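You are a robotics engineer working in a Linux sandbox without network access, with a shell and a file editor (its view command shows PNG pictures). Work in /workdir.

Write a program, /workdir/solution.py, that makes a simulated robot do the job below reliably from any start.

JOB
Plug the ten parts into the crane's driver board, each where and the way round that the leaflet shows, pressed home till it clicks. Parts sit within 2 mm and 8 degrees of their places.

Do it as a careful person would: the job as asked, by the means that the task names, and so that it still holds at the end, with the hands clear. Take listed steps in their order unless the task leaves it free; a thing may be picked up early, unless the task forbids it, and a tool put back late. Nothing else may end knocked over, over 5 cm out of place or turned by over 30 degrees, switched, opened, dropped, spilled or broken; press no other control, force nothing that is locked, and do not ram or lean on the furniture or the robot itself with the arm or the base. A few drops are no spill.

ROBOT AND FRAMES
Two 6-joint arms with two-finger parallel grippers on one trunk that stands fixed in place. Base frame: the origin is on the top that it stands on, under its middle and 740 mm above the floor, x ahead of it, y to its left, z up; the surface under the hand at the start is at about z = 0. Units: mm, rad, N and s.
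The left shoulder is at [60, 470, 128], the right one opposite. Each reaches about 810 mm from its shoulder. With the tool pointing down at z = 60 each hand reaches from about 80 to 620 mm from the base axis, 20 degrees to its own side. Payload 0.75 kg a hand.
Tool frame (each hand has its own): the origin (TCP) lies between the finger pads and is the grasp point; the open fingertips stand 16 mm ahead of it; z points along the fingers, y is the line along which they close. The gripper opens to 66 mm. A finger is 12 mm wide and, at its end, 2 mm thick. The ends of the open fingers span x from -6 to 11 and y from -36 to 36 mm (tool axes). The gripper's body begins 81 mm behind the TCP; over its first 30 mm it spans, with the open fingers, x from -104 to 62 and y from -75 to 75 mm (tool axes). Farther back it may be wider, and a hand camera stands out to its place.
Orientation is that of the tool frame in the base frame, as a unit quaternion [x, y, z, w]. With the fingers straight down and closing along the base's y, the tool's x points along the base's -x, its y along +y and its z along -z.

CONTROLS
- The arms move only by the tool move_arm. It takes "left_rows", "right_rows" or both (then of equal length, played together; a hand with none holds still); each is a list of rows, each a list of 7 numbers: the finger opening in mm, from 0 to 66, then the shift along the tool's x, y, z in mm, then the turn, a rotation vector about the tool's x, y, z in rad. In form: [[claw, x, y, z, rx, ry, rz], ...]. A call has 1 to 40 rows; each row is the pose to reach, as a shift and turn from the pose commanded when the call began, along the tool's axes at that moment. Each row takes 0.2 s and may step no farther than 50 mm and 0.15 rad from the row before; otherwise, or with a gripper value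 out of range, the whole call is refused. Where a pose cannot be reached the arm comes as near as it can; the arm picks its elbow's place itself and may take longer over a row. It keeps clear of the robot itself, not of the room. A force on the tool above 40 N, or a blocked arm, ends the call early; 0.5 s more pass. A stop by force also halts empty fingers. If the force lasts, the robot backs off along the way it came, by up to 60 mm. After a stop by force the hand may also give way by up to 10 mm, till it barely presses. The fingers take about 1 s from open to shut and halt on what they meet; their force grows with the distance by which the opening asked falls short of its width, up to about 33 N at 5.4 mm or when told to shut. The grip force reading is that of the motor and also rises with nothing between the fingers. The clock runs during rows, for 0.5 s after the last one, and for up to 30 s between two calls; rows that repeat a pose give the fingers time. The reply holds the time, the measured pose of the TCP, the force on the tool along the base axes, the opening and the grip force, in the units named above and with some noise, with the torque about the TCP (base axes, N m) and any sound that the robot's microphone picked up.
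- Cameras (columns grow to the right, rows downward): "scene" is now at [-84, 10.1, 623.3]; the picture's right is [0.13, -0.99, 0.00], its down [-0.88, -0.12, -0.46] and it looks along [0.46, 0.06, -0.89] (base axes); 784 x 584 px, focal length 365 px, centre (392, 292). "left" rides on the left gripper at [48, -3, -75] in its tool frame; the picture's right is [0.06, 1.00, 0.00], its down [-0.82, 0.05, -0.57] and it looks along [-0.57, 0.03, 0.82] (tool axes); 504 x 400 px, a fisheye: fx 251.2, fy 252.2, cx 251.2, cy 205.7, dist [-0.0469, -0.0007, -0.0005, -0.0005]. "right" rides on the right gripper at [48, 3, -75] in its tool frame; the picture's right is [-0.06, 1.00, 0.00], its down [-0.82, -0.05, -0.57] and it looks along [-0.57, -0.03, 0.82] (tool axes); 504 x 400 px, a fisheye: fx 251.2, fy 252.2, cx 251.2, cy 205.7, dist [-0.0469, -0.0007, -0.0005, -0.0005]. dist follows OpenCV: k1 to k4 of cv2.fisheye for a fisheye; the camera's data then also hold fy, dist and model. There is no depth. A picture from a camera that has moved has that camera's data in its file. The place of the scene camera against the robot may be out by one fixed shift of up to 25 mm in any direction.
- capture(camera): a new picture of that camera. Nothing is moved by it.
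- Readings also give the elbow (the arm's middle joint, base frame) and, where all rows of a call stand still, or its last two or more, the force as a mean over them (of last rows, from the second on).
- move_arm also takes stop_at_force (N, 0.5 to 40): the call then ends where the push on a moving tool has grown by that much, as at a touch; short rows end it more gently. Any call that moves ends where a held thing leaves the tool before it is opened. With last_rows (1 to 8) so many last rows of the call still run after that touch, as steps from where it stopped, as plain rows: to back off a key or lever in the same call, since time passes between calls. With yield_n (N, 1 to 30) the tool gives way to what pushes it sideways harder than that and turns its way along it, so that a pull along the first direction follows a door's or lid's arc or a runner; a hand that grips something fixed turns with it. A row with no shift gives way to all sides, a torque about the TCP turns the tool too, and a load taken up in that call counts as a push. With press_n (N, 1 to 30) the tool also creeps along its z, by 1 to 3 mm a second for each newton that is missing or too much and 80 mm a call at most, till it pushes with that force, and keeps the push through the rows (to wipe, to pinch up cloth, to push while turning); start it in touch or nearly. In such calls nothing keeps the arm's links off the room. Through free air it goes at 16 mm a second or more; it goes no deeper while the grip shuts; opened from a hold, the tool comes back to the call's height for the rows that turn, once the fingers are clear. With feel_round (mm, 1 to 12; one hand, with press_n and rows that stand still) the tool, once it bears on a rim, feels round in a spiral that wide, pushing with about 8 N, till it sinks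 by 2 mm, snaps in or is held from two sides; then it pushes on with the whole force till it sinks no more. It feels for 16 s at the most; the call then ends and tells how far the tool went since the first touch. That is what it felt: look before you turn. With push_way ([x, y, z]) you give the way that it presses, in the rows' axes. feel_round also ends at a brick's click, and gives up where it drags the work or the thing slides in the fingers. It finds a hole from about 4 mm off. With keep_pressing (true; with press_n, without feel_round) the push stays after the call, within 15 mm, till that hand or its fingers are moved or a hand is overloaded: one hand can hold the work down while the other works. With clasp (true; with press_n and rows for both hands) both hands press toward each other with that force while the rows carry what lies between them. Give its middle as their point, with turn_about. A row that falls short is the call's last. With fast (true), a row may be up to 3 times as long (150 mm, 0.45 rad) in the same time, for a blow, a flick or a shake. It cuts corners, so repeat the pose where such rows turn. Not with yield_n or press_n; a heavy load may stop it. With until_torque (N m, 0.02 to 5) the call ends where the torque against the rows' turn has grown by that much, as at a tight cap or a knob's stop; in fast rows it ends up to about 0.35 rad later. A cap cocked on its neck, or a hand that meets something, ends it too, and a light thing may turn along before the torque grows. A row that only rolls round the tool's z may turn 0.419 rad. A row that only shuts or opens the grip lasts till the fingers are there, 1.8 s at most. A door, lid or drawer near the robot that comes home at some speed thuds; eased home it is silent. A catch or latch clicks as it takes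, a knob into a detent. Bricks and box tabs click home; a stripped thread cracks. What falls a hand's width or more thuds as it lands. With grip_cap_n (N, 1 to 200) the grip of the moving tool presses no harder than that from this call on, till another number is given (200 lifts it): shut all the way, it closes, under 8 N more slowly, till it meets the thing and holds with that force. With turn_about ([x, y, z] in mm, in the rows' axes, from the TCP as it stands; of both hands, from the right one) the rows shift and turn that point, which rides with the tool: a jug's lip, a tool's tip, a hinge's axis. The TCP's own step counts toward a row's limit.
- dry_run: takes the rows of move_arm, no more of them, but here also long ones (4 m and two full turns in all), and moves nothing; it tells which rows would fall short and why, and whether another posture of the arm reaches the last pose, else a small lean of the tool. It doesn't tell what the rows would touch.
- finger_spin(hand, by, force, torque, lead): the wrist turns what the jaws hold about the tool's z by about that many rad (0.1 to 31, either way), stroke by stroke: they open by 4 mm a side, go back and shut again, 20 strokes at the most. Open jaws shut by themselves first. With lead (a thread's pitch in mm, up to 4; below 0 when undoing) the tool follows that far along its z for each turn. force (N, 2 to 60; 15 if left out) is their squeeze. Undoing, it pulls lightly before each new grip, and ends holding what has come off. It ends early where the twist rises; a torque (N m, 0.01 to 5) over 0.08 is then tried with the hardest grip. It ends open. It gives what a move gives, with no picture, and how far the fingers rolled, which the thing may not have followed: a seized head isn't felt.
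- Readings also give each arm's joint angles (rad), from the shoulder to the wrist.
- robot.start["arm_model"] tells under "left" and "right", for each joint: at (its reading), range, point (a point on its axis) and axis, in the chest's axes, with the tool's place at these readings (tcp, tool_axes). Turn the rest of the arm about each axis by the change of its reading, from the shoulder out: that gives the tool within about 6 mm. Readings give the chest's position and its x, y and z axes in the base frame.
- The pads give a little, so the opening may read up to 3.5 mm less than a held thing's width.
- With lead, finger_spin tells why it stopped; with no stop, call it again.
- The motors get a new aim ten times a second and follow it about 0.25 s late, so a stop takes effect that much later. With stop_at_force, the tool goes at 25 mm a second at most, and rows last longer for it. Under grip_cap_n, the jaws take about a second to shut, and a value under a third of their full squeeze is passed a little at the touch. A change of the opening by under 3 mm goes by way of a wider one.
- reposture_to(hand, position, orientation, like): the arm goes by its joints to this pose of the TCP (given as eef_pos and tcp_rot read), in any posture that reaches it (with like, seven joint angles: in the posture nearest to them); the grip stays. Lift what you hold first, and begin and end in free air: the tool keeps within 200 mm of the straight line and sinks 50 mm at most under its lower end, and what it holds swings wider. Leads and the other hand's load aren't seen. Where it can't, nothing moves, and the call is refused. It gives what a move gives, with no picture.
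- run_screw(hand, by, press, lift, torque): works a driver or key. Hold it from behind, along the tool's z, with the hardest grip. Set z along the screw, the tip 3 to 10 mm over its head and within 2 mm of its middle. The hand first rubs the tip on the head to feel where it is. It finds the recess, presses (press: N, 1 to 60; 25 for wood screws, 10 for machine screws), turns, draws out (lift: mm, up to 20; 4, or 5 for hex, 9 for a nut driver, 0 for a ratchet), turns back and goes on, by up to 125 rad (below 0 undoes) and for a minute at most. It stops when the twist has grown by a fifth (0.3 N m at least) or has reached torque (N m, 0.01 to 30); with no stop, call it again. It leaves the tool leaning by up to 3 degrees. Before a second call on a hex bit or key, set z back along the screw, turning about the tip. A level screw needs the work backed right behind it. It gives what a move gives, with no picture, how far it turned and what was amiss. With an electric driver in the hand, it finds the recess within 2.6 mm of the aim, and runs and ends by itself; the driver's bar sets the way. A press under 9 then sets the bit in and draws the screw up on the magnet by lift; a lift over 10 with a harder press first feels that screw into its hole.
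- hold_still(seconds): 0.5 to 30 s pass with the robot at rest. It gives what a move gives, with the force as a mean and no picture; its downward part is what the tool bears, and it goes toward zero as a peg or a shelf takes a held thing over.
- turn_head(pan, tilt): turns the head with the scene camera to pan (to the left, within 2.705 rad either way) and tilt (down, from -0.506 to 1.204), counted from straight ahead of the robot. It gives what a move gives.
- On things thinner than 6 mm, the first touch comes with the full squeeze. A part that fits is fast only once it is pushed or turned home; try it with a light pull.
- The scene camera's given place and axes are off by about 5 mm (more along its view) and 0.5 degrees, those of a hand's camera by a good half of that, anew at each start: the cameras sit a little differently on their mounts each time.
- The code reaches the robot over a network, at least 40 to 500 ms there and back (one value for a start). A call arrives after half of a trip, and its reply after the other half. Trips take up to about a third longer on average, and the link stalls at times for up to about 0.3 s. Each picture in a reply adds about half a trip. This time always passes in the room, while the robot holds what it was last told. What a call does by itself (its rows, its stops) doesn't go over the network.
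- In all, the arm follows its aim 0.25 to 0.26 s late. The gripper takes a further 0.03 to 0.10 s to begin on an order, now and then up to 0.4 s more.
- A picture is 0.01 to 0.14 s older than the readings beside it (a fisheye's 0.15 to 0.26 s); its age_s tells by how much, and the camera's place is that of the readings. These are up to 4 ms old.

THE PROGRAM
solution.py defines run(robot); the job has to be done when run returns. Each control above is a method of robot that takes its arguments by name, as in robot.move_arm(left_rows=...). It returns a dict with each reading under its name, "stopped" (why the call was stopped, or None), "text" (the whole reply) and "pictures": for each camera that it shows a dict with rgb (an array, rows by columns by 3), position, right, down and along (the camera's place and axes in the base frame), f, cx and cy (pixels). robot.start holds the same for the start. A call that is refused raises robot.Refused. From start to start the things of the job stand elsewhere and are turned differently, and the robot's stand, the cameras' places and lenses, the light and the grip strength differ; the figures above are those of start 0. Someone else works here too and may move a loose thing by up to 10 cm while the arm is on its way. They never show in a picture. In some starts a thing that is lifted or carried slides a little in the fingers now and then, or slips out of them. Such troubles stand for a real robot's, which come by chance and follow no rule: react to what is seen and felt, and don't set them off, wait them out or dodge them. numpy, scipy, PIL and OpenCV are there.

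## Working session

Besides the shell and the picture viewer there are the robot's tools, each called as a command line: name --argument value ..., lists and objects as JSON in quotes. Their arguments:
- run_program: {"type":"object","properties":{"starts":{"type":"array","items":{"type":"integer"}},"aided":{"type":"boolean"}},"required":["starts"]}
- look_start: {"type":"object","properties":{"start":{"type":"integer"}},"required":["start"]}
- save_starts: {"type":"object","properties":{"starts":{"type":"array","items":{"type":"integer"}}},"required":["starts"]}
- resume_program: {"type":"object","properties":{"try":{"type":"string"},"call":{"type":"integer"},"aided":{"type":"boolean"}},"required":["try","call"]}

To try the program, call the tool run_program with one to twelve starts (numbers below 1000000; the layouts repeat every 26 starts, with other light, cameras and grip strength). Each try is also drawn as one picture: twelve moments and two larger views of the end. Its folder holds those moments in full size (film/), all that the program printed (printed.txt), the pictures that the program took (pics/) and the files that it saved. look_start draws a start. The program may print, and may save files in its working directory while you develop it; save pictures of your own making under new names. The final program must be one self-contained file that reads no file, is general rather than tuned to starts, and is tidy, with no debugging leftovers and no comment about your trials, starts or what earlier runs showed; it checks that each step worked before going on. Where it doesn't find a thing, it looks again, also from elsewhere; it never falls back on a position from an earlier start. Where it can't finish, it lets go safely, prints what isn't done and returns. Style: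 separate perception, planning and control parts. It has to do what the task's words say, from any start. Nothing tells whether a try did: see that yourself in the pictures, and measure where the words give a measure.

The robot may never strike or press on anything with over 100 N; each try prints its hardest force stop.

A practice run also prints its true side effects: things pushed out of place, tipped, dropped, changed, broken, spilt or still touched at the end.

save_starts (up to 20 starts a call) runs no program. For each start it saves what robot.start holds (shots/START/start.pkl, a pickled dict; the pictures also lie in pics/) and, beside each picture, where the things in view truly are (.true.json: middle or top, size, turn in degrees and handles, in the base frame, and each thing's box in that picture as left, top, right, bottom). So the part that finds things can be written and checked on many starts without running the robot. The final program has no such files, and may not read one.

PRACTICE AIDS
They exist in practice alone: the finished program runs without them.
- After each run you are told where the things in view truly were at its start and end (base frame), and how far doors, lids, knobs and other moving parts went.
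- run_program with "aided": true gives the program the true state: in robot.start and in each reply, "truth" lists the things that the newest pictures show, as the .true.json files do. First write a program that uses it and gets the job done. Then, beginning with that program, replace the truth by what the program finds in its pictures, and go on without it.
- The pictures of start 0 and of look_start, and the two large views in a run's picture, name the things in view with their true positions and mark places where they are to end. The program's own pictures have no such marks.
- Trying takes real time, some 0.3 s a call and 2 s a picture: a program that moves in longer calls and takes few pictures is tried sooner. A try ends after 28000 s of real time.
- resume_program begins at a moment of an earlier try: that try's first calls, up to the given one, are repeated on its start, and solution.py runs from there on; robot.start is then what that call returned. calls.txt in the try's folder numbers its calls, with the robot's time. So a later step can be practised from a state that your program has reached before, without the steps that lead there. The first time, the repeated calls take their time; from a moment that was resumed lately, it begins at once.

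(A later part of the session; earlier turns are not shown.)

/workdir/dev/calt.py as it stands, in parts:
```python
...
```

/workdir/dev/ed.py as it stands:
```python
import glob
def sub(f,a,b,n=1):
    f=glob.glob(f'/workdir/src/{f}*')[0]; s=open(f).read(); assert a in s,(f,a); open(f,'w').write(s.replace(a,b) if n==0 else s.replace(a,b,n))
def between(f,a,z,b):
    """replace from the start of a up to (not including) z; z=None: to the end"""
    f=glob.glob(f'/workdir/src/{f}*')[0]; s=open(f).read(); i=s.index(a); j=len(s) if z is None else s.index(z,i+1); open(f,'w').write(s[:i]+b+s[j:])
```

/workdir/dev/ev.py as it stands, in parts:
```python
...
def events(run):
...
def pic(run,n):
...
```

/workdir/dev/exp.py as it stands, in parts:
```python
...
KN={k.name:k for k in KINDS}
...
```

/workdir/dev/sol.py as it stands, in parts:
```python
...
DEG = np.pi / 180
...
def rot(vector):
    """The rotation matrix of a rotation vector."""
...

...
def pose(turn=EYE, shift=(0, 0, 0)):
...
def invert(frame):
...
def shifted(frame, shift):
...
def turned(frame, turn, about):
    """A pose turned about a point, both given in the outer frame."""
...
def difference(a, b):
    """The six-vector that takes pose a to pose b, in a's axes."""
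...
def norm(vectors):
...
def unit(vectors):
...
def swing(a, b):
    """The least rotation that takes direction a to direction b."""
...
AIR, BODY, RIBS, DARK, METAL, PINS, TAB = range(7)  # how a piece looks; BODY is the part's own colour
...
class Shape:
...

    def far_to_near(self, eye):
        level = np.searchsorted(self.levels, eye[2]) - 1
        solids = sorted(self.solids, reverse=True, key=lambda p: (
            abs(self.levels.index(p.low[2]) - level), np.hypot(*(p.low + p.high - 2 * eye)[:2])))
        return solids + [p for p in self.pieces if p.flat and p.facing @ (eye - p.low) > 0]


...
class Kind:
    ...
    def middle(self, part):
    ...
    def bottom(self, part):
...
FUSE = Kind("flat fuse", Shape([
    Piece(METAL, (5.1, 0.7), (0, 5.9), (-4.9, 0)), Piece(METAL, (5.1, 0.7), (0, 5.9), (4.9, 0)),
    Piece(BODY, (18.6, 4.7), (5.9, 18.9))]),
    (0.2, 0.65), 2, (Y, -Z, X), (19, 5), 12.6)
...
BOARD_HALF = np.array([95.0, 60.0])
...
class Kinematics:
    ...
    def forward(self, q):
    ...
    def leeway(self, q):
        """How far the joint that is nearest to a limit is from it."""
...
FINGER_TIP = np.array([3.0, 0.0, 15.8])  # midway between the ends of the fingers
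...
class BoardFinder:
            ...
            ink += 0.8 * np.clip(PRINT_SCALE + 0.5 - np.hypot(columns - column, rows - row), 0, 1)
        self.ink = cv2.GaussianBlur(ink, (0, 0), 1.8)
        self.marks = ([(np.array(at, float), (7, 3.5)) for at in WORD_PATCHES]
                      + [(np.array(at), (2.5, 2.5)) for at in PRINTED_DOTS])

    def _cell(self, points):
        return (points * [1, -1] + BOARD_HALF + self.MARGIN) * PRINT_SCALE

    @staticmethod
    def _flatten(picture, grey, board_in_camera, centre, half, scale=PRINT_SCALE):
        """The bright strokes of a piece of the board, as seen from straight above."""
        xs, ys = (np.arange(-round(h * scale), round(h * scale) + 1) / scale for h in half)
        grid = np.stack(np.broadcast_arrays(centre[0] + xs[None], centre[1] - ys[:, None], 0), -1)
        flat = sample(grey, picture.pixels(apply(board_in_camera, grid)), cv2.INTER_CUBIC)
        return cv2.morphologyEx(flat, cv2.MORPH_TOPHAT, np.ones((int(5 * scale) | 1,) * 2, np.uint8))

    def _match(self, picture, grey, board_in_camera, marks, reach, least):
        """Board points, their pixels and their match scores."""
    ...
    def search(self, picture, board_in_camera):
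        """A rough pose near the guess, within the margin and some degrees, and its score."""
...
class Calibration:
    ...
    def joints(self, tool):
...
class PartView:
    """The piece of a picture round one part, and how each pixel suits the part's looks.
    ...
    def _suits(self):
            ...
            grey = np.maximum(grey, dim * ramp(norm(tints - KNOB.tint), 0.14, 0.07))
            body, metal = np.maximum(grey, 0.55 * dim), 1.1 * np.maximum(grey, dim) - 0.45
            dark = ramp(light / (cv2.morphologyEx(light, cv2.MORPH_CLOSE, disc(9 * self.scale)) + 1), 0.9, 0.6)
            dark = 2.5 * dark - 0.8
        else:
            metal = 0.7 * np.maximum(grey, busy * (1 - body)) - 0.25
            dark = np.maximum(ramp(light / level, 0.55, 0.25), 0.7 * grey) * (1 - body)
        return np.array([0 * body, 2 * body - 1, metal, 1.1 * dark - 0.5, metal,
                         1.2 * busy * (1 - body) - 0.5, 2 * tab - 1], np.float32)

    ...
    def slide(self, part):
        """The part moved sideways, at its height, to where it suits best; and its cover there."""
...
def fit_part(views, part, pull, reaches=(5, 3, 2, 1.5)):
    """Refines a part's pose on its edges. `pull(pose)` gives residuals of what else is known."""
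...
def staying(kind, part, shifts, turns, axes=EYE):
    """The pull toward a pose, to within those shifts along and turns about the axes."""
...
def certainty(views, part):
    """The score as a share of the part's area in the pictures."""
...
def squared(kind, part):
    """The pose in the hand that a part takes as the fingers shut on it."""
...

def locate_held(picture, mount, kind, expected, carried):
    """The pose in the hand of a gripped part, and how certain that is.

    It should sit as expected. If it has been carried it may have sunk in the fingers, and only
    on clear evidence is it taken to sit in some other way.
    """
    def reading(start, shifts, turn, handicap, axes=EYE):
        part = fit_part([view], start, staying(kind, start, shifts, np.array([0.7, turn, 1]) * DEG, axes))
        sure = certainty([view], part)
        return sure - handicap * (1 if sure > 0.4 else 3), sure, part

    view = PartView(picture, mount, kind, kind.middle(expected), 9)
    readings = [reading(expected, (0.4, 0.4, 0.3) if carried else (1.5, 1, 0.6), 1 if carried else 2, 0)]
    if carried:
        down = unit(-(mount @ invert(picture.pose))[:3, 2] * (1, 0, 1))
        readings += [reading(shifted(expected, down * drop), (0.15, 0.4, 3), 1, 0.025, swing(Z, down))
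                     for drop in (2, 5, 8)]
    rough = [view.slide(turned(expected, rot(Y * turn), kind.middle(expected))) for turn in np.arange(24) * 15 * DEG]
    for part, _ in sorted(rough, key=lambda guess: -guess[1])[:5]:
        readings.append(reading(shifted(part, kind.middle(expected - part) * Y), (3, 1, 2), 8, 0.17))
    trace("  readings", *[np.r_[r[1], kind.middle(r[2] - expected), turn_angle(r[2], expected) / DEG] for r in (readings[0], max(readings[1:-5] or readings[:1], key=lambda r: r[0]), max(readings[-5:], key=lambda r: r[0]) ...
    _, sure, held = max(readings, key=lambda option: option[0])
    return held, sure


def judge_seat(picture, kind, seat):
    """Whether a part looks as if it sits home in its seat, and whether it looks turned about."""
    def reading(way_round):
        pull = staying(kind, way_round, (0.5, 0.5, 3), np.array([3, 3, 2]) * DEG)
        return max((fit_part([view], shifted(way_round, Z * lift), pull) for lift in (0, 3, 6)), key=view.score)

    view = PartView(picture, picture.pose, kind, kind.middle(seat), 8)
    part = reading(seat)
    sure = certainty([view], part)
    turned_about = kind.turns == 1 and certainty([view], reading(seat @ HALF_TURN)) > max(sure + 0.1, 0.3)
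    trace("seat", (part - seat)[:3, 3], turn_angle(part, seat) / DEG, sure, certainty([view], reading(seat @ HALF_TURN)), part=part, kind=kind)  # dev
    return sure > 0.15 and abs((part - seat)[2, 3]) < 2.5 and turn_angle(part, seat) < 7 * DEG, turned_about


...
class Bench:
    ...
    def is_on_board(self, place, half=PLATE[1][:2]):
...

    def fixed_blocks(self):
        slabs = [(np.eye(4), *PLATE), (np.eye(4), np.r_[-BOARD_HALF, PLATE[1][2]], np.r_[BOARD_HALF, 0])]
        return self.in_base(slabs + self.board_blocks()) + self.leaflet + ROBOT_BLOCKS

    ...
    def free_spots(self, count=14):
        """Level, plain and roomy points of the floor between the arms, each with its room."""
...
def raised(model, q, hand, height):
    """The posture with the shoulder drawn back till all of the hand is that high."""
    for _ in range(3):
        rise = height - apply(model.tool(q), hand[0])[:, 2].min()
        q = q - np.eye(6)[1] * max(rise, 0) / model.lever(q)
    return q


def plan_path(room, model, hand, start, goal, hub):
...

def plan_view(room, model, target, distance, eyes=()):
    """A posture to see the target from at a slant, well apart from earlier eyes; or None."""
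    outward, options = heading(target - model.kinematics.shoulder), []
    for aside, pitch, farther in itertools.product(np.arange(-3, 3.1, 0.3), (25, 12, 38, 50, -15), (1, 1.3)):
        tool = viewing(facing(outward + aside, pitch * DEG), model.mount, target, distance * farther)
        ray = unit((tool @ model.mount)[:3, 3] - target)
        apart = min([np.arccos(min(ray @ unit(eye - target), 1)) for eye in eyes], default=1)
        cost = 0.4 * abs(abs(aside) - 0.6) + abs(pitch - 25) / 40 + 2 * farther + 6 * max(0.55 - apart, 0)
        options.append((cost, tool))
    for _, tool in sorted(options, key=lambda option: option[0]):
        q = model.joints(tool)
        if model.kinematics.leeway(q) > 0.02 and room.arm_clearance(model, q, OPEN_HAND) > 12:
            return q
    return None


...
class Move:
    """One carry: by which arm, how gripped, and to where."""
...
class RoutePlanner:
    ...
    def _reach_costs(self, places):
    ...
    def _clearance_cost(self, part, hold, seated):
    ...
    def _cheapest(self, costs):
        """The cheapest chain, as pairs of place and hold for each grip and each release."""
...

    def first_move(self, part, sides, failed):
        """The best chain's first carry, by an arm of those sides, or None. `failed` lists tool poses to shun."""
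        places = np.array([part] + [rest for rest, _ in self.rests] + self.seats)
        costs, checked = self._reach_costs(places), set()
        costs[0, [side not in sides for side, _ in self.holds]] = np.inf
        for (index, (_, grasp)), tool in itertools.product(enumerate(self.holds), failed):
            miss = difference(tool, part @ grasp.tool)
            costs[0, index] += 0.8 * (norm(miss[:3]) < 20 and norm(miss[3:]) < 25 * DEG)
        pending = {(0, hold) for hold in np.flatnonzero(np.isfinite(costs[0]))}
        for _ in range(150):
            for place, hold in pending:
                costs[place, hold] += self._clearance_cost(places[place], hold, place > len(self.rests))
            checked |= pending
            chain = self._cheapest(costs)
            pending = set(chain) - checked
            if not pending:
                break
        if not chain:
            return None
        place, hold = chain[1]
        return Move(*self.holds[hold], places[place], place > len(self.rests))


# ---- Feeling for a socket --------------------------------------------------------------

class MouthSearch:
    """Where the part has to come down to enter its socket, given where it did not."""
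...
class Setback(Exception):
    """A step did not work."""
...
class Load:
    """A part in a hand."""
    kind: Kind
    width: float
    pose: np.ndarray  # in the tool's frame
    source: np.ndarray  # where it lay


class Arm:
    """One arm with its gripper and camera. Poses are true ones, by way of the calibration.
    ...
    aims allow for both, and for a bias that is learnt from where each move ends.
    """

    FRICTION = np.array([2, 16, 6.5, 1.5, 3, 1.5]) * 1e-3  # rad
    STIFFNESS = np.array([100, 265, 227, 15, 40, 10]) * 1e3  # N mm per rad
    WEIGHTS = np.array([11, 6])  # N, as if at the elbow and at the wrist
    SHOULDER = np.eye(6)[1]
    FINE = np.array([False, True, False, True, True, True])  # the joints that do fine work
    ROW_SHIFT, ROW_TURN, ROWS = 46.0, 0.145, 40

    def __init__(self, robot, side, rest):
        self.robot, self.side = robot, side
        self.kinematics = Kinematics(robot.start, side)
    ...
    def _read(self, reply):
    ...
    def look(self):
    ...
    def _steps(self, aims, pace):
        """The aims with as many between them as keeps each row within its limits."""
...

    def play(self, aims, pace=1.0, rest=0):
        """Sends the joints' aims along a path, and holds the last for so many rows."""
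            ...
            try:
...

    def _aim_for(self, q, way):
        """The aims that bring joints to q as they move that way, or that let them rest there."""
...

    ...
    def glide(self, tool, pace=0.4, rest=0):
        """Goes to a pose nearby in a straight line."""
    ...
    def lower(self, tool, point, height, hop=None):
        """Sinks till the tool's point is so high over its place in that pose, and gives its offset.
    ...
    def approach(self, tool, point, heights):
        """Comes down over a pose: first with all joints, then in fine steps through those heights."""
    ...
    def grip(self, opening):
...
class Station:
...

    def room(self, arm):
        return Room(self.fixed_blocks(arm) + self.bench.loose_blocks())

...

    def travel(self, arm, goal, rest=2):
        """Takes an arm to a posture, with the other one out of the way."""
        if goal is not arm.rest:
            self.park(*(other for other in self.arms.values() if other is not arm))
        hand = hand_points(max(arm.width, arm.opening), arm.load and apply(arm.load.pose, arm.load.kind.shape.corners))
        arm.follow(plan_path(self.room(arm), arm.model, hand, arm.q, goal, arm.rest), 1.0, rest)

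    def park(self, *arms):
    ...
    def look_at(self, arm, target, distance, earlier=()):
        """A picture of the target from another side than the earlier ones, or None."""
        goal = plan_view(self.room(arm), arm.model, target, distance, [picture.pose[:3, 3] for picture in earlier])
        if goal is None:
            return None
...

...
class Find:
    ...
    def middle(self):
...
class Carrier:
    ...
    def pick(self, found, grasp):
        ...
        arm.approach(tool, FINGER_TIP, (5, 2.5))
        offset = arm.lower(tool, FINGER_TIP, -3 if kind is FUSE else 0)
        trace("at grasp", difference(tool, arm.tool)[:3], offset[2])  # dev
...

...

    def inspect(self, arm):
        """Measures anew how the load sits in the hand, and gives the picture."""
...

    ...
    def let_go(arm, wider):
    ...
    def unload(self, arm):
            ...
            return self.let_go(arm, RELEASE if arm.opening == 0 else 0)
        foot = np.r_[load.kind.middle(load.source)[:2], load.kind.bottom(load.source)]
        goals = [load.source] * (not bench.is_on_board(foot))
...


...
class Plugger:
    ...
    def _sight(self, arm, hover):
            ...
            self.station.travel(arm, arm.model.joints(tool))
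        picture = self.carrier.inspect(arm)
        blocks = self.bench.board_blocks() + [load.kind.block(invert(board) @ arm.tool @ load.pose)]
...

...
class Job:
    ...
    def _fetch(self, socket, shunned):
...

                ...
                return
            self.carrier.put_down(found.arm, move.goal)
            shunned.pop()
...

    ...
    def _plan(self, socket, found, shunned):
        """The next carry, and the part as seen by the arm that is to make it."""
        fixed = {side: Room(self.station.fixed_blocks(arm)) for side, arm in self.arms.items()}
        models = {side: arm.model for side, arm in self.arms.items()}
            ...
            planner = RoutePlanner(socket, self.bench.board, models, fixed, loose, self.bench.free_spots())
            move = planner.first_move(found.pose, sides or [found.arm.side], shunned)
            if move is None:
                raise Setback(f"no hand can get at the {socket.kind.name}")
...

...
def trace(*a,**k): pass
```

View /tmp/a.png

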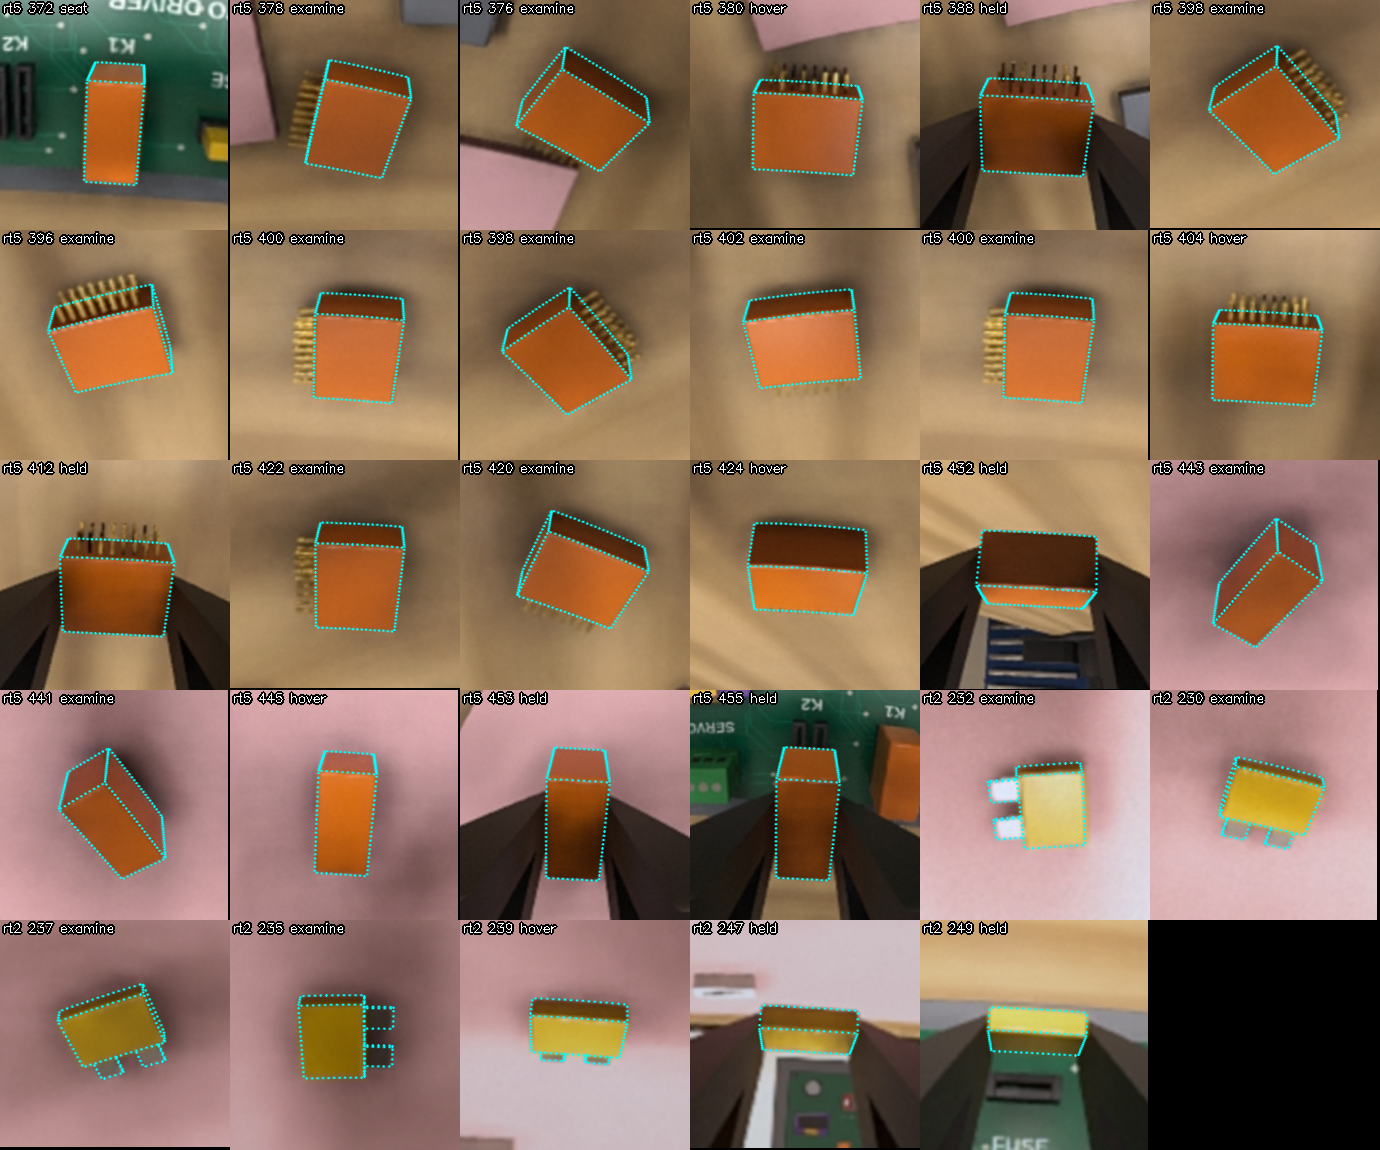

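```bash
cd /workdir && cat > /tmp/e.py <<'E'
from ed import *
sub('10','''    def far_to_near(self, eye):
''','''    def far_to_near(self, eye):
        """The pieces in the order to draw them in. Rows of pins hide nothing."""
''')
sub('10','''            abs(self.levels.index(p.low[2]) - level), np.hypot''','''            p.look == PINS, abs(self.levels.index(p.low[2]) - level), np.hypot''')
sub('24','1.2 * busy * (1 - body) - 0.5','1.4 * busy * (1 - 0.5 * body) - 0.45')
between('24','def locate_held(','def judge_seat','''def locate_held(picture, mount, kind, expected, carried):
    """The pose in the hand of a gripped part; None if it clearly sits another way round.

    A part that has been carried may have sunk in the fingers.
    """
    def reading(start, shifts, turn, handicap=0.0):
        pull = staying(kind, start, shifts, np.array([0.7, turn, 1]) * DEG, swing(Z, down))
        part = fit_part([view], start, pull)
        return certainty([view], part) - handicap, part

    view = PartView(picture, mount, kind, kind.middle(expected), 9)
    down = unit(-(mount @ invert(picture.pose))[:3, 2] * (1, 0, 1))
    readings = [reading(expected, (0.5, 0.5, 0.3), 1) if carried else reading(expected, (1.5, 1, 0.6), 2)]
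    readings += [reading(shifted(expected, down * drop), (0.15, 0.5, 3), 1, 0.025) for drop in (2, 5, 8) if carried]
    sure, held = max(readings, key=lambda option: option[0])
    others = [view.slide(turned(held, rot(Y * turn * DEG), kind.middle(held))) for turn in range(45, 316, 15)]
    otherwise = max(reading(shifted(part, kind.middle(held - part) * Y), (3, 1, 2), 6)[0]
                    for part, _ in sorted(others, key=lambda guess: -guess[1])[:4])
    trace("  readings", readings[0][0], sure, otherwise)  # dev
    return None if otherwise > max(sure + 0.28, 0.5) else held if sure > 0.1 else expected


''')
# ---- arm
sub('40','''    source: np.ndarray  # where it lay''','''    source: np.ndarray  # the tool's pose when it was gripped''')
between('40','    def play(','    def _aim_for','''    def _rows(self, aims):
        origin = self.kinematics.forward(self.aim)
        rows = [[float(self.opening), *difference(origin, self.kinematics.forward(q)).tolist()] for q in aims]
        return {f"{self.side}_rows": rows}

    def play(self, aims, pace=1.0, rest=0):
        """Sends the joints' aims along a path, and holds the last for so many rows."""
        steps = self._steps([*aims, *[aims[-1]] * rest], pace)
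        for first in range(0, len(steps), self.ROWS):
            some = steps[first:first + self.ROWS]
            try:
                reply = self.robot.move_arm(**self._rows(some))
            except self.robot.Refused as refusal:
                raise Setback(refusal) from None
            self._read(reply)
            if reply["stopped"]:
                self.aim, self.bias = self.q, np.zeros(6)
                raise Setback(reply["stopped"])
            self.aim = some[-1]

    def admits(self, q):
        """Whether the robot's own guard against meeting itself lets the arm take that posture."""
        if norm(self.model.tool(q)[:2, 3]) > self.GUARDED:
            return True
        count = 12
        reply = self.robot.dry_run(**self._rows(np.linspace(self.aim, self._aim_for(q, 0), count)))
        trace("dry", self.model.tool(q)[:3, 3], reply["text"])  # dev
        return not re.search(rf"fall short:[^(]*\\b{count}\\b", reply["text"])

''')
sub('40','''    ROW_SHIFT, ROW_TURN, ROWS = 46.0, 0.145, 40
''','''    ROW_SHIFT, ROW_TURN, ROWS = 46.0, 0.145, 40
    GUARDED = 260.0  # from the mast: farther out the hand cannot meet it
''')
# ---- pick
between('43','''        offset = arm.lower(tool, FINGER_TIP, -3 if''','''    @staticmethod
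    def _check_width''','''        height = -3 if kind is FUSE else 0
        for _ in range(3):
            short = arm.lower(tool, FINGER_TIP, height)[2]
            if short < 2:
                break
            height -= min(short - 1, 3)
        trace("at grasp", difference(tool, arm.tool)[:3], short)  # dev
        if short > 4:
            raise Setback(f"the fingers do not get down beside the {kind.name}")
        arm.grip(0)
        self._check_width(arm, kind, grasp.width)
        arm.load = Load(kind, grasp.width, squared(kind, invert(arm.tool) @ part), arm.tool)
        self.inspect(arm, False)
        arm.glide(shifted(arm.tool, Z * 45))

''')
between('43','    def inspect(','    @staticmethod\n    def let_go','''    def inspect(self, arm, carried):
        """Measures anew how the load sits in the hand, and gives the picture."""
        load, picture = arm.load, arm.look()
        self._check_width(arm, load.kind, load.width)
        held = locate_held(picture, arm.model.mount, load.kind, load.pose, carried)
        trace("held", arm.width, None if held is None else load.kind.middle(held - load.pose), part=load.pose if held is None else held, expected=load.pose, kind=load.kind, mount=arm.model.mount, carried=carried)  # dev
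        if held is None:
            raise Setback(f"the {load.kind.name} does not sit in the fingers as it should")
        load.pose = held
        return picture

    def put_down(self, arm, tool):
        """Lowers the load over that pose of the tool till it bears on the floor, lets go and rises."""
        self.station.travel(arm, arm.model.joints(shifted(tool, Z * self.HOVER)), rest=0)
        arm.approach(tool, FINGER_TIP, (6, 3))
        for height in (-2.5, -5.5, -8.5):
            if arm.lower(tool, FINGER_TIP, height)[2] > height + 1.3:
                break
        trace("put", (arm.tool - tool)[:3, 3])  # dev
        self.let_go(arm, 12)

''')
between('43','''        foot = np.r_''',None,'''        lay = load.source @ load.pose
        foot = np.r_[load.kind.middle(lay)[:2], load.kind.bottom(lay)]
        tools = [load.source] * (not bench.is_on_board(foot, BOARD_HALF))
        tools += [shifted(load.source, spot - foot) for spot, _ in bench.free_spots()]
        reached = [tool for tool in tools if arm.kinematics.leeway(arm.model.joints(tool)) > -0.05]
        arm.glide(shifted(arm.tool, Z * 15))
        return self.put_down(arm, next(iter(reached), load.source))
''')
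sub('44','self.carrier.inspect(arm)','self.carrier.inspect(arm, True)')
sub('45','self.carrier.put_down(found.arm, move.goal)','self.carrier.put_down(found.arm, move.goal @ invert(found.arm.load.pose))')
# ---- views and routes ask the guard
sub('30','def plan_view(room, model, target, distance, eyes=()):\n    """A posture to see the target from at a slant, well apart from earlier eyes; or None."""','def plan_views(room, model, target, distance, eyes):\n    """Postures to see the target from at a slant, well apart from earlier eyes; the best first."""')
sub('30','''            return q
    return None
''','''            yield q
''')
sub('41','''        goal = plan_view(self.room(arm), arm.model, target, distance, [picture.pose[:3, 3] for picture in earlier])
''','''        eyes = [picture.pose[:3, 3] for picture in earlier]
        goal = next(filter(arm.admits, plan_views(self.room(arm), arm.model, target, distance, eyes)), None)
''')
between('31','    def first_move(','''

# ---- Feeling''','''    def first_moves(self, part, sides, failed):
        """The first carries of the best chains, by arms of those sides. `failed` lists tool poses to shun."""
        places = np.array([part] + [rest for rest, _ in self.rests] + self.seats)
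        costs, checked = self._reach_costs(places), set()
        costs[0, [side not in sides for side, _ in self.holds]] = np.inf
        for (index, (_, grasp)), tool in itertools.product(enumerate(self.holds), failed):
            miss = difference(tool, part @ grasp.tool)
            costs[0, index] += 1.2 * (norm(miss[:3]) < 20 and norm(miss[3:]) < 25 * DEG)
        pending = {(0, hold) for hold in np.flatnonzero(np.isfinite(costs[0]))}
        for _ in range(300):
            for place, hold in pending:
                costs[place, hold] += self._clearance_cost(places[place], hold, place > len(self.rests))
            checked |= pending
            chain = self._cheapest(costs)
            if not chain:
                return
            pending = set(chain) - checked
            if not pending:
                place, hold = chain[1]
                yield Move(*self.holds[hold], places[place], place > len(self.rests))
                costs[0, hold] = np.inf
''')
sub('45','''            move = planner.first_move(found.pose, sides or [found.arm.side], shunned)
''','''            move = next(filter(admitted, planner.first_moves(found.pose, sides or [found.arm.side], shunned)), None)
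''')
sub('45','''        fixed = {side: Room''','''        def admitted(option):
            arm, tools = self.arms[option.side], (found.pose @ option.grasp.tool, option.goal @ option.grasp.tool)
            return all(arm.admits(arm.model.joints(shifted(tool, Z * lift - 8 * unit(tool[:3, 3]))))
                       for tool in tools for lift in (0, 45))

        fixed = {side: Room''')
E
./py /tmp/e.py; cat > dev/heldt.py <<'E'
from ev import *
import sol,collections
last=[]; sol.trace=lambda t,*a,**k: last.append(a); S=collections.defaultdict(list); np.set_printoptions(precision=2,suppress=True)
for r in sorted(glob.glob('/workdir/runs/'+sys.argv[1])):
    run=r.split('/')[-1]; prev=None
    for e in events(run):
        if e['tag']=='held':
            k=KN[e['kind']]; first=prev=='at grasp'; exp=squared(k,e['expected']) if first else held
            h=locate_held(pic(run,e['look']),e['mount'],k,exp,not first); a,s,c=last[-1]; S[k.name].append((s,c-s)); held=exp if h is None else h
            if s!=a or s<.3 or c>s+.15: print(run[4:],e['n'],k.name[:6],'first' if first else '',np.array([a,s,c]),k.middle(held-exp))
        if e['tag'] in('held','at grasp'): prev=e['tag']
for k in S: print(k,np.percentile(np.array(S[k])[:,0],[0,10,50]),np.sort(np.array(S[k])[:,1])[-5:])
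E
(./py dev/heldt.py '014_*' | tr -s ' ' >/tmp/o1 2>&1; ./py dev/refit.py '014_start[34]' '' /tmp/b.png >> /tmp/o1 2>&1) & sleep 3; ./py dev/refit.py '014_start[057]'; wait; cat /tmp/o1
```

```text
014_start0 396 plug-in r 2 d 0.0 a 0 sure 1.07>1.07 lead 0.22>0.02 tilt 0>0
014_start0 455 speed kno 2 d 0.1 a 0 sure 0.91>1.12 lead 0.26>0.27 tilt 0>0
014_start5 326 plug-in r 2 d 0.0 a 0 sure 1.02>1.02 lead 0.17>0.03 tilt 0>0
014_start5 347 plug-in r 2 d 0.0 a 0 sure 1.05>1.05 lead 0.20>0.03 tilt 0>0
014_start5 398 plug-in r 2 d 6.0 a 180 sure 0.90>1.00 lead 0.01>0.13 tilt 90>90
014_start5 400 plug-in r 3 d 0.0 a 0 sure 0.88>0.99 lead 0.03>0.14 tilt 90>90
014_start5 473 speed kno 2 d 0.1 a 0 sure 0.91>1.10 lead 0.27>0.28 tilt 0>0
014_start5 478 speed kno 2 d 0.0 a 0 sure 0.92>1.15 lead 0.25>0.26 tilt 0>0
014_start7 431 plug-in r 2 d 0.0 a 0 sure 0.97>1.05 lead 0.26>0.03 tilt 0>0
014_start7 465 speed kno 2 d 0.1 a 0 sure 0.77>0.96 lead 0.27>0.27 tilt 0>0
61 time 2.0582763601521976 5.717665433883667
start15 172 displa [0.6 0.62 0.26] [-0.04 0.04 1.22]
start15 283 long t first [0.72 0.72 1.12] [0. 0. 0.]
start15 363 plug-i [0.98 1.12 1.07] [0.02 0.12 3.37]
start15 445 speed first [0.81 0.81 1.18] [0. 0. 0.]
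start15 447 speed [0.51 0.51 1.04] [0. 0. 0.]
start15 463 speed [0.49 0.49 0.96] [0. 0. 0.]
start15 477 speed [0.52 0.52 0.96] [0. 0. 0.]
start2 109 amplif [0.38 0.56 0.32] [ 0.1 -0.06 3.75]
start2 139 amplif [0.36 0.44 0.31] [0.03 0.11 2.39]
start2 174 displa [0.43 0.7 0.34] [ 0.02 -0.01 3.94]
start3 511 plug-i first [0.55 0.55 0.95] [0. 0. 0.]
start3 513 plug-i [0.36 0.36 0.85] [0. 0. 0.]
start4 130 amplif [0.53 0.56 0.31] [ 0.01 -0.03 1.82]
start4 277 flat f first [-0.06 -0.06 -0.03] [0. 0. 0.]
start4 307 flat f first [-0.09 -0.09 -0.06] [0. 0. 0.]
start4 338 flat f first [-0.03 -0.03 0.04] [0. 0. 0.]
start4 340 flat f [1.05 1.05 1.21] [ 0.38 -0.07 0.14]
start4 435 long t [0.82 1. 0.76] [ 0.02 -0.02 3.05]
start7 108 amplif first [0.27 0.27 0.23] [-1.04 -0.1 -0.32]
processor module [0.68 0.77 0.85] [-0.29 -0.27 -0.27 -0.23 -0.17]
amplifier module [0.27 0.43 0.53] [-0.11 -0.1 -0.1 -0.04 -0.01]
display module [0.5 0.57 0.63] [-0.25 -0.24 -0.24 -0.23 -0.18]
flat fuse [-0.09 0.51 1. ] [0.06 0.07 0.08 0.13 0.17]
short terminal plug [0.63 0.74 0.94] [-0.09 -0.09 -0.01 0.05 0.13]
long terminal plug [0.72 0.86 0.98] [-0.1 -0.09 -0.09 -0.04 0.4 ]
plug-in relay [0.36 0.97 1.09] [0.03 0.05 0.06 0.4 0.49]
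speed knob [0.49 0.56 0.91] [-0.14 0.37 0.44 0.47 0.52]
014_start3 494 plug-in r 2 d 4.1 a 30 sure 0.74>0.84 lead 0.01>0.01 tilt 0>30
014_start3 496 plug-in r 3 d 3.3 a 61 sure 0.71>0.98 lead 0.11>0.03 tilt 0>61
014_start3 501 plug-in r 2 d 4.5 a 61 sure 0.90>1.03 lead 0.22>0.02 tilt 0>61
014_start3 546 plug-in r 2 d 0.0 a 0 sure 1.03>1.04 lead 0.19>0.06 tilt 90>90
014_start3 566 plug-in r 2 d 0.0 a 0 sure 0.96>0.99 lead 0.09>0.05 tilt 90>90
014_start3 586 plug-in r 2 d 0.0 a 0 sure 0.87>0.92 lead 0.32>0.03 tilt 0>0
014_start4 400 long term 2 d 1.3 a 171 sure 0.55>0.89 lead 0.03>0.28 tilt 173>17
014_start4 402 long term 3 d 7.1 a 178 sure 0.46>0.60 lead 0.14>0.24 tilt 17>164
014_start4 514 plug-in r 2 d 0.0 a 0 sure 0.80>0.99 lead 0.24>0.08 tilt 0>0
54 time 1.7360476167113692 5.238455772399902
```

```bash
cd /workdir && cat > /tmp/e.py <<'E'
from ed import *
sub('10','''        """The pieces in the order to draw them in. Rows of pins hide nothing."""
''','')
sub('10','''p.look == PINS, abs(self''','''abs(self''')
sub('24','1.4 * busy * (1 - 0.5 * body) - 0.45','1.3 * busy - 0.5')
E
./py /tmp/e.py; (./py dev/heldt.py '014_start[0357]' | tr -s ' ' >/tmp/o1 2>&1; ./py dev/refit.py '014_start[34]' '' /tmp/b.png >> /tmp/o1 2>&1) & sleep 3; ./py dev/refit.py '014_start[057]'; wait; cat /tmp/o1
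```

```text
014_start0 455 speed kno 2 d 0.1 a 0 sure 0.91>1.12 lead 0.26>0.27 tilt 0>0
014_start5 398 plug-in r 2 d 6.0 a 180 sure 0.90>1.02 lead 0.01>0.15 tilt 90>90
014_start5 400 plug-in r 3 d 0.0 a 0 sure 0.88>1.01 lead 0.03>0.16 tilt 90>90
014_start5 473 speed kno 2 d 0.1 a 0 sure 0.91>1.10 lead 0.27>0.28 tilt 0>0
014_start5 478 speed kno 2 d 0.0 a 0 sure 0.92>1.15 lead 0.25>0.26 tilt 0>0
014_start7 465 speed kno 2 d 0.1 a 0 sure 0.77>0.96 lead 0.27>0.27 tilt 0>0
61 time 2.0496108571036915 5.949976205825806
start3 511 plug-i first [0.55 0.55 0.95] [0. 0. 0.]
start3 513 plug-i [0.36 0.36 0.85] [0. 0. 0.]
start7 108 amplif first [0.27 0.27 0.25] [-1.04 -0.1 -0.32]
processor module [0.67 0.79 0.84] [-0.36 -0.36 -0.3 -0.27 -0.27]
amplifier module [0.27 0.38 0.53] [-0.12 -0.1 -0.1 -0.02 -0.02]
display module [0.5 0.56 0.6 ] [-0.28 -0.26 -0.26 -0.25 -0.25]
flat fuse [0.78 0.78 0.9 ] [0.03 0.04 0.06 0.07 0.13]
short terminal plug [0.66 0.85 0.97] [-0.16 -0.15 -0.11 -0.11 -0.09]
long terminal plug [0.84 0.87 0.98] [-0.19 -0.18 -0.14 -0.09 -0.04]
plug-in relay [0.36 0.9 1.07] [0.02 0.08 0.1 0.4 0.49]
speed knob [0.74 0.77 1. ] [-0.33 -0.33 -0.32 -0.29 -0.2 ]
014_start3 494 plug-in r 2 d 3.8 a 61 sure 0.74>0.98 lead 0.01>0.03 tilt 0>61
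014_start3 496 plug-in r 3 d 3.3 a 61 sure 0.71>0.99 lead 0.11>0.17 tilt 0>61
014_start3 501 plug-in r 2 d 4.5 a 61 sure 0.90>1.03 lead 0.22>0.12 tilt 0>61
014_start4 400 long term 2 d 1.3 a 171 sure 0.55>0.89 lead 0.03>0.28 tilt 173>17
014_start4 402 long term 3 d 7.1 a 178 sure 0.46>0.60 lead 0.14>0.24 tilt 17>164
014_start4 514 plug-in r 2 d 0.0 a 0 sure 0.80>0.99 lead 0.24>0.22 tilt 0>0
54 time 1.704273025194804 5.297620534896851
```

```bash
cd /workdir && ./mk "only=['CPU'],limit=130,setup='Job.SETBACKS=3;Job.ROUNDS=1'"
```

```text
(no output)
```

run_program --starts '[4]'

```text
start 4: the program ran to its end; ended at 155 s after 99 calls; force stops 0; side effects: none; picture: runs/015_start4/film.png
truly, at the start (base frame, mm): processor module middle [77.0, -27.0, 9.0], turned -75.0 degrees; amplifier module middle [278.0, -170.0, 9.0], turned 129.0 degrees; amplifier module middle [383.0, -88.0, 18.0], turned 129.0 degrees; display module middle [244.0, 37.0, 14.0], turned -106.0 degrees; plug-in relay middle [264.0, -22.0, 20.0], turned -172.0 degrees; plug-in relay middle [409.0, 35.0, 20.0], turned -113.0 degrees; flat fuse middle [438.0, -52.0, 3.0], turned -117.0 degrees; short terminal plug middle [438.0, 188.0, 11.0], turned -100.0 degrees; long terminal plug middle [416.0, -160.0, 14.0], turned -64.0 degrees; speed knob middle [239.0, 87.0, 12.0], turned 83.0 degrees; blue club t-shirt middle [255.0, -315.0, 31.0], its own corners (two of the hem, then the upper outer ends) [[251.0, -311.0, 31.0], [257.0, -329.0, 1.0], [276.0, -258.0, 1.0], [311.0, -409.0, 1.0]], the middle of its top edge [324.0, -319.0, 2.0], 19% lying open; antistatic parts board middle [310.0, -35.0, 6.0], turned -90.0 degrees; socketed circuit board middle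 [310.0, 225.0, 17.0], turned -90.0 degrees; leaflet middle [577.0, 77.0, 133.0], turned -91.0 degrees
truly, at the end (base frame, mm): processor module middle [282.0, 286.0, 29.0], turned -90.0 degrees; amplifier module middle [278.0, -170.0, 9.0], turned 129.0 degrees; amplifier module middle [383.0, -88.0, 18.0], turned 129.0 degrees; display module middle [244.0, 37.0, 14.0], turned -106.0 degrees; plug-in relay middle [264.0, -22.0, 20.0], turned -172.0 degrees; plug-in relay middle [409.0, 35.0, 20.0], turned -113.0 degrees; flat fuse middle [438.0, -52.0, 3.0], turned -117.0 degrees; short terminal plug middle [438.0, 188.0, 11.0], turned -100.0 degrees; long terminal plug middle [416.0, -160.0, 14.0], turned -64.0 degrees; speed knob middle [239.0, 87.0, 12.0], turned 83.0 degrees; blue club t-shirt middle [255.0, -315.0, 31.0], its own corners (two of the hem, then the upper outer ends) [[251.0, -311.0, 31.0], [257.0, -329.0, 1.0], [276.0, -258.0, 1.0], [311.0, -409.0, 1.0]], the middle of its top edge [324.0, -319.0, 2.0], 19% lying open; socketed circuit board middle [310.0, 225.0, 17.0], turned -90.0 degrees; antistatic parts board middle [310.0, -35.0, 6.0], turned -90.0 degrees; yellow duster middle [235.0, 758.0, 16.0], its own corners [[326.0, 855.0, 18.0], [314.0, 799.0, 16.0], [144.0, 679.0, 1.0], [189.0, 832.0, 1.0]], 33% lying open; leaflet middle [577.0, 77.0, 133.0], turned -91.0 degrees
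seated 1 cpu 16
```

```bash
cd /workdir && W=330 ./tr 015_start4 36 100
```

```text
37 70s cal right 35 0.29
37 70s ===== CPU cpu 6
40 75s dry [91 -2.96 74] every row is in reach
43 80s dry [88 -37.9 79] every row is in reach
46 90s examine processor module left [70 -36.0 8.0] [72 -27.2 8.7] [-0.00 -0.00 1.00] 0.63 0.33
47 90s dry [71 -23.3 20.3] left hand would fall short: row 12 (row 12: the arm would meet the robot's body; short by 3.0 mm and 4.817 rad; no clear posture reaches the last pose from here)
48 90s dry [71 -23.3 20.3] right hand would fall short: row 8, 9, 10, 11, 12 (row 8: the arm would meet the other arm; short by 27.0 mm and 0.017 rad; no clear posture reaches the last pose from here)
49 90s dry [73 -22.7 18.6] left hand would fall short: row 12 (row 12: the arm would meet the robot's body; short by 4.0 mm and 4.695 rad; no clear posture reaches the last pose from here; it does with the tool turned by [0.209, 0.07, -0.14] rad about the base axes)
50 90s dry [73 -22.7 18.6] right hand would fall short: row 8, 9, 10, 11, 12 (row 8: the arm would meet the other arm; short by 22.0 mm and 0.035 rad; no clear posture reaches the last pose from here)
51 90s dry [67 -32.7 18.5] right hand would fall short: row 9, 10, 11, 12 (row 9: the arm would meet the other arm; short by 38.0 mm and 0.192 rad; no clear posture reaches the last pose from here)
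52 90s dry [71 -23.2 20.0] every row is in reach
53 90s dry [71 -23.2 65] every row is in reach
53 90s plan left [318 36.0 15.1] [-0.00 0.00 1.00] w 44 along [0.00 -0.71 -0.71] [-0.68 -0.19 -0.71]
55 97s hover [-0.77 -0.11 -0.04] 0.36 0.84
60 103s at grasp [0.15 0.29 0.55] -0.46
62 104s   readings 0.75 0.75 0.31
62 104s held 44.0 [-0.05 0.02 0.01]
68 113s put [0.65 -0.33 0.07]
74 122s examine processor module left [320 32.0 15.1] [319 35.5 15.0] [-0.01 -0.00 1.00] 0.75 0.42
74 122s plan left final [0.00 0.00 1.00] w 20 along [0.00 0.00 -1.00] [-0.01 0.01 -1.00]
76 129s hover [-0.40 0.22 -0.16] 0.19 0.93
81 134s at grasp [-0.44 -0.49 -0.31] 0.29
83 136s   readings 0.86 0.86 0.45
83 136s held 19.2 [-0.69 -0.39 0.32]
86 140s   readings 0.84 0.84 0.46
86 140s held 19.2 [0.02 -0.01 0.03]
92 147s peck [0.00 0.00] [-0.85 -0.05 -5.7] 0
98 152s seat [-0.01 0.13 0.14] 1.58 0.96 0.61
99 155s end cpu 16
```

```bash
cd /workdir && cat > /tmp/e.py <<'E'
from ed import *
sub('40','''    GUARDED = 260.0  # from the mast: farther out the hand cannot meet it
''','')
between('40','    def admits(','        count = 12','''    def reaches(self, q):
        """Whether the robot, which guards against meeting itself, would let the arm take that posture."""
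''')
sub('41','''        if goal is not arm.rest:
            self.park(*(other for other in self.arms.values() if other is not arm))
''','''        if goal is not arm.rest:
            self.park(self.other(arm))
''')
between('41','    def fixed_blocks(','    def room(','''    def other(self, arm):
        return self.arms["right" if arm.side == "left" else "left"]

    def fixed_blocks(self, arm):
        """What the arm must never touch, the other hand at its rest included."""
        hand = self.other(arm).model.tool(self.other(arm).rest)
        return self.bench.fixed_blocks() + [(hand, np.array([-105, -78, -240]), np.array([65, 78, 20]))]

''')
sub('41','''    def travel(self''','''    def admits(self, arm, q):
        """Whether a posture is allowed. Near the mast the robot is asked."""
        if norm(arm.model.tool(q)[:2, 3]) > 240:
            return True
        self.park(self.other(arm))
        return arm.reaches(q)

    def travel(self''')
sub('41','''        goal = next(filter(arm.admits, plan_views(self.room(arm), arm.model, target, distance, eyes)), None)
''','''        postures = plan_views(self.room(arm), arm.model, target, distance, eyes)
        goal = next((q for q in postures if self.admits(arm, q)), None)
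''')
sub('45','arm.admits(arm.model','self.station.admits(arm, arm.model')
sub('40','reply["text"])  # dev','reply["text"][:100])  # dev')
E
./py /tmp/e.py; ./mk "limit=850,setup='Job.SETBACKS=3;Job.ROUNDS=1'"
```

```text
(no output)
```

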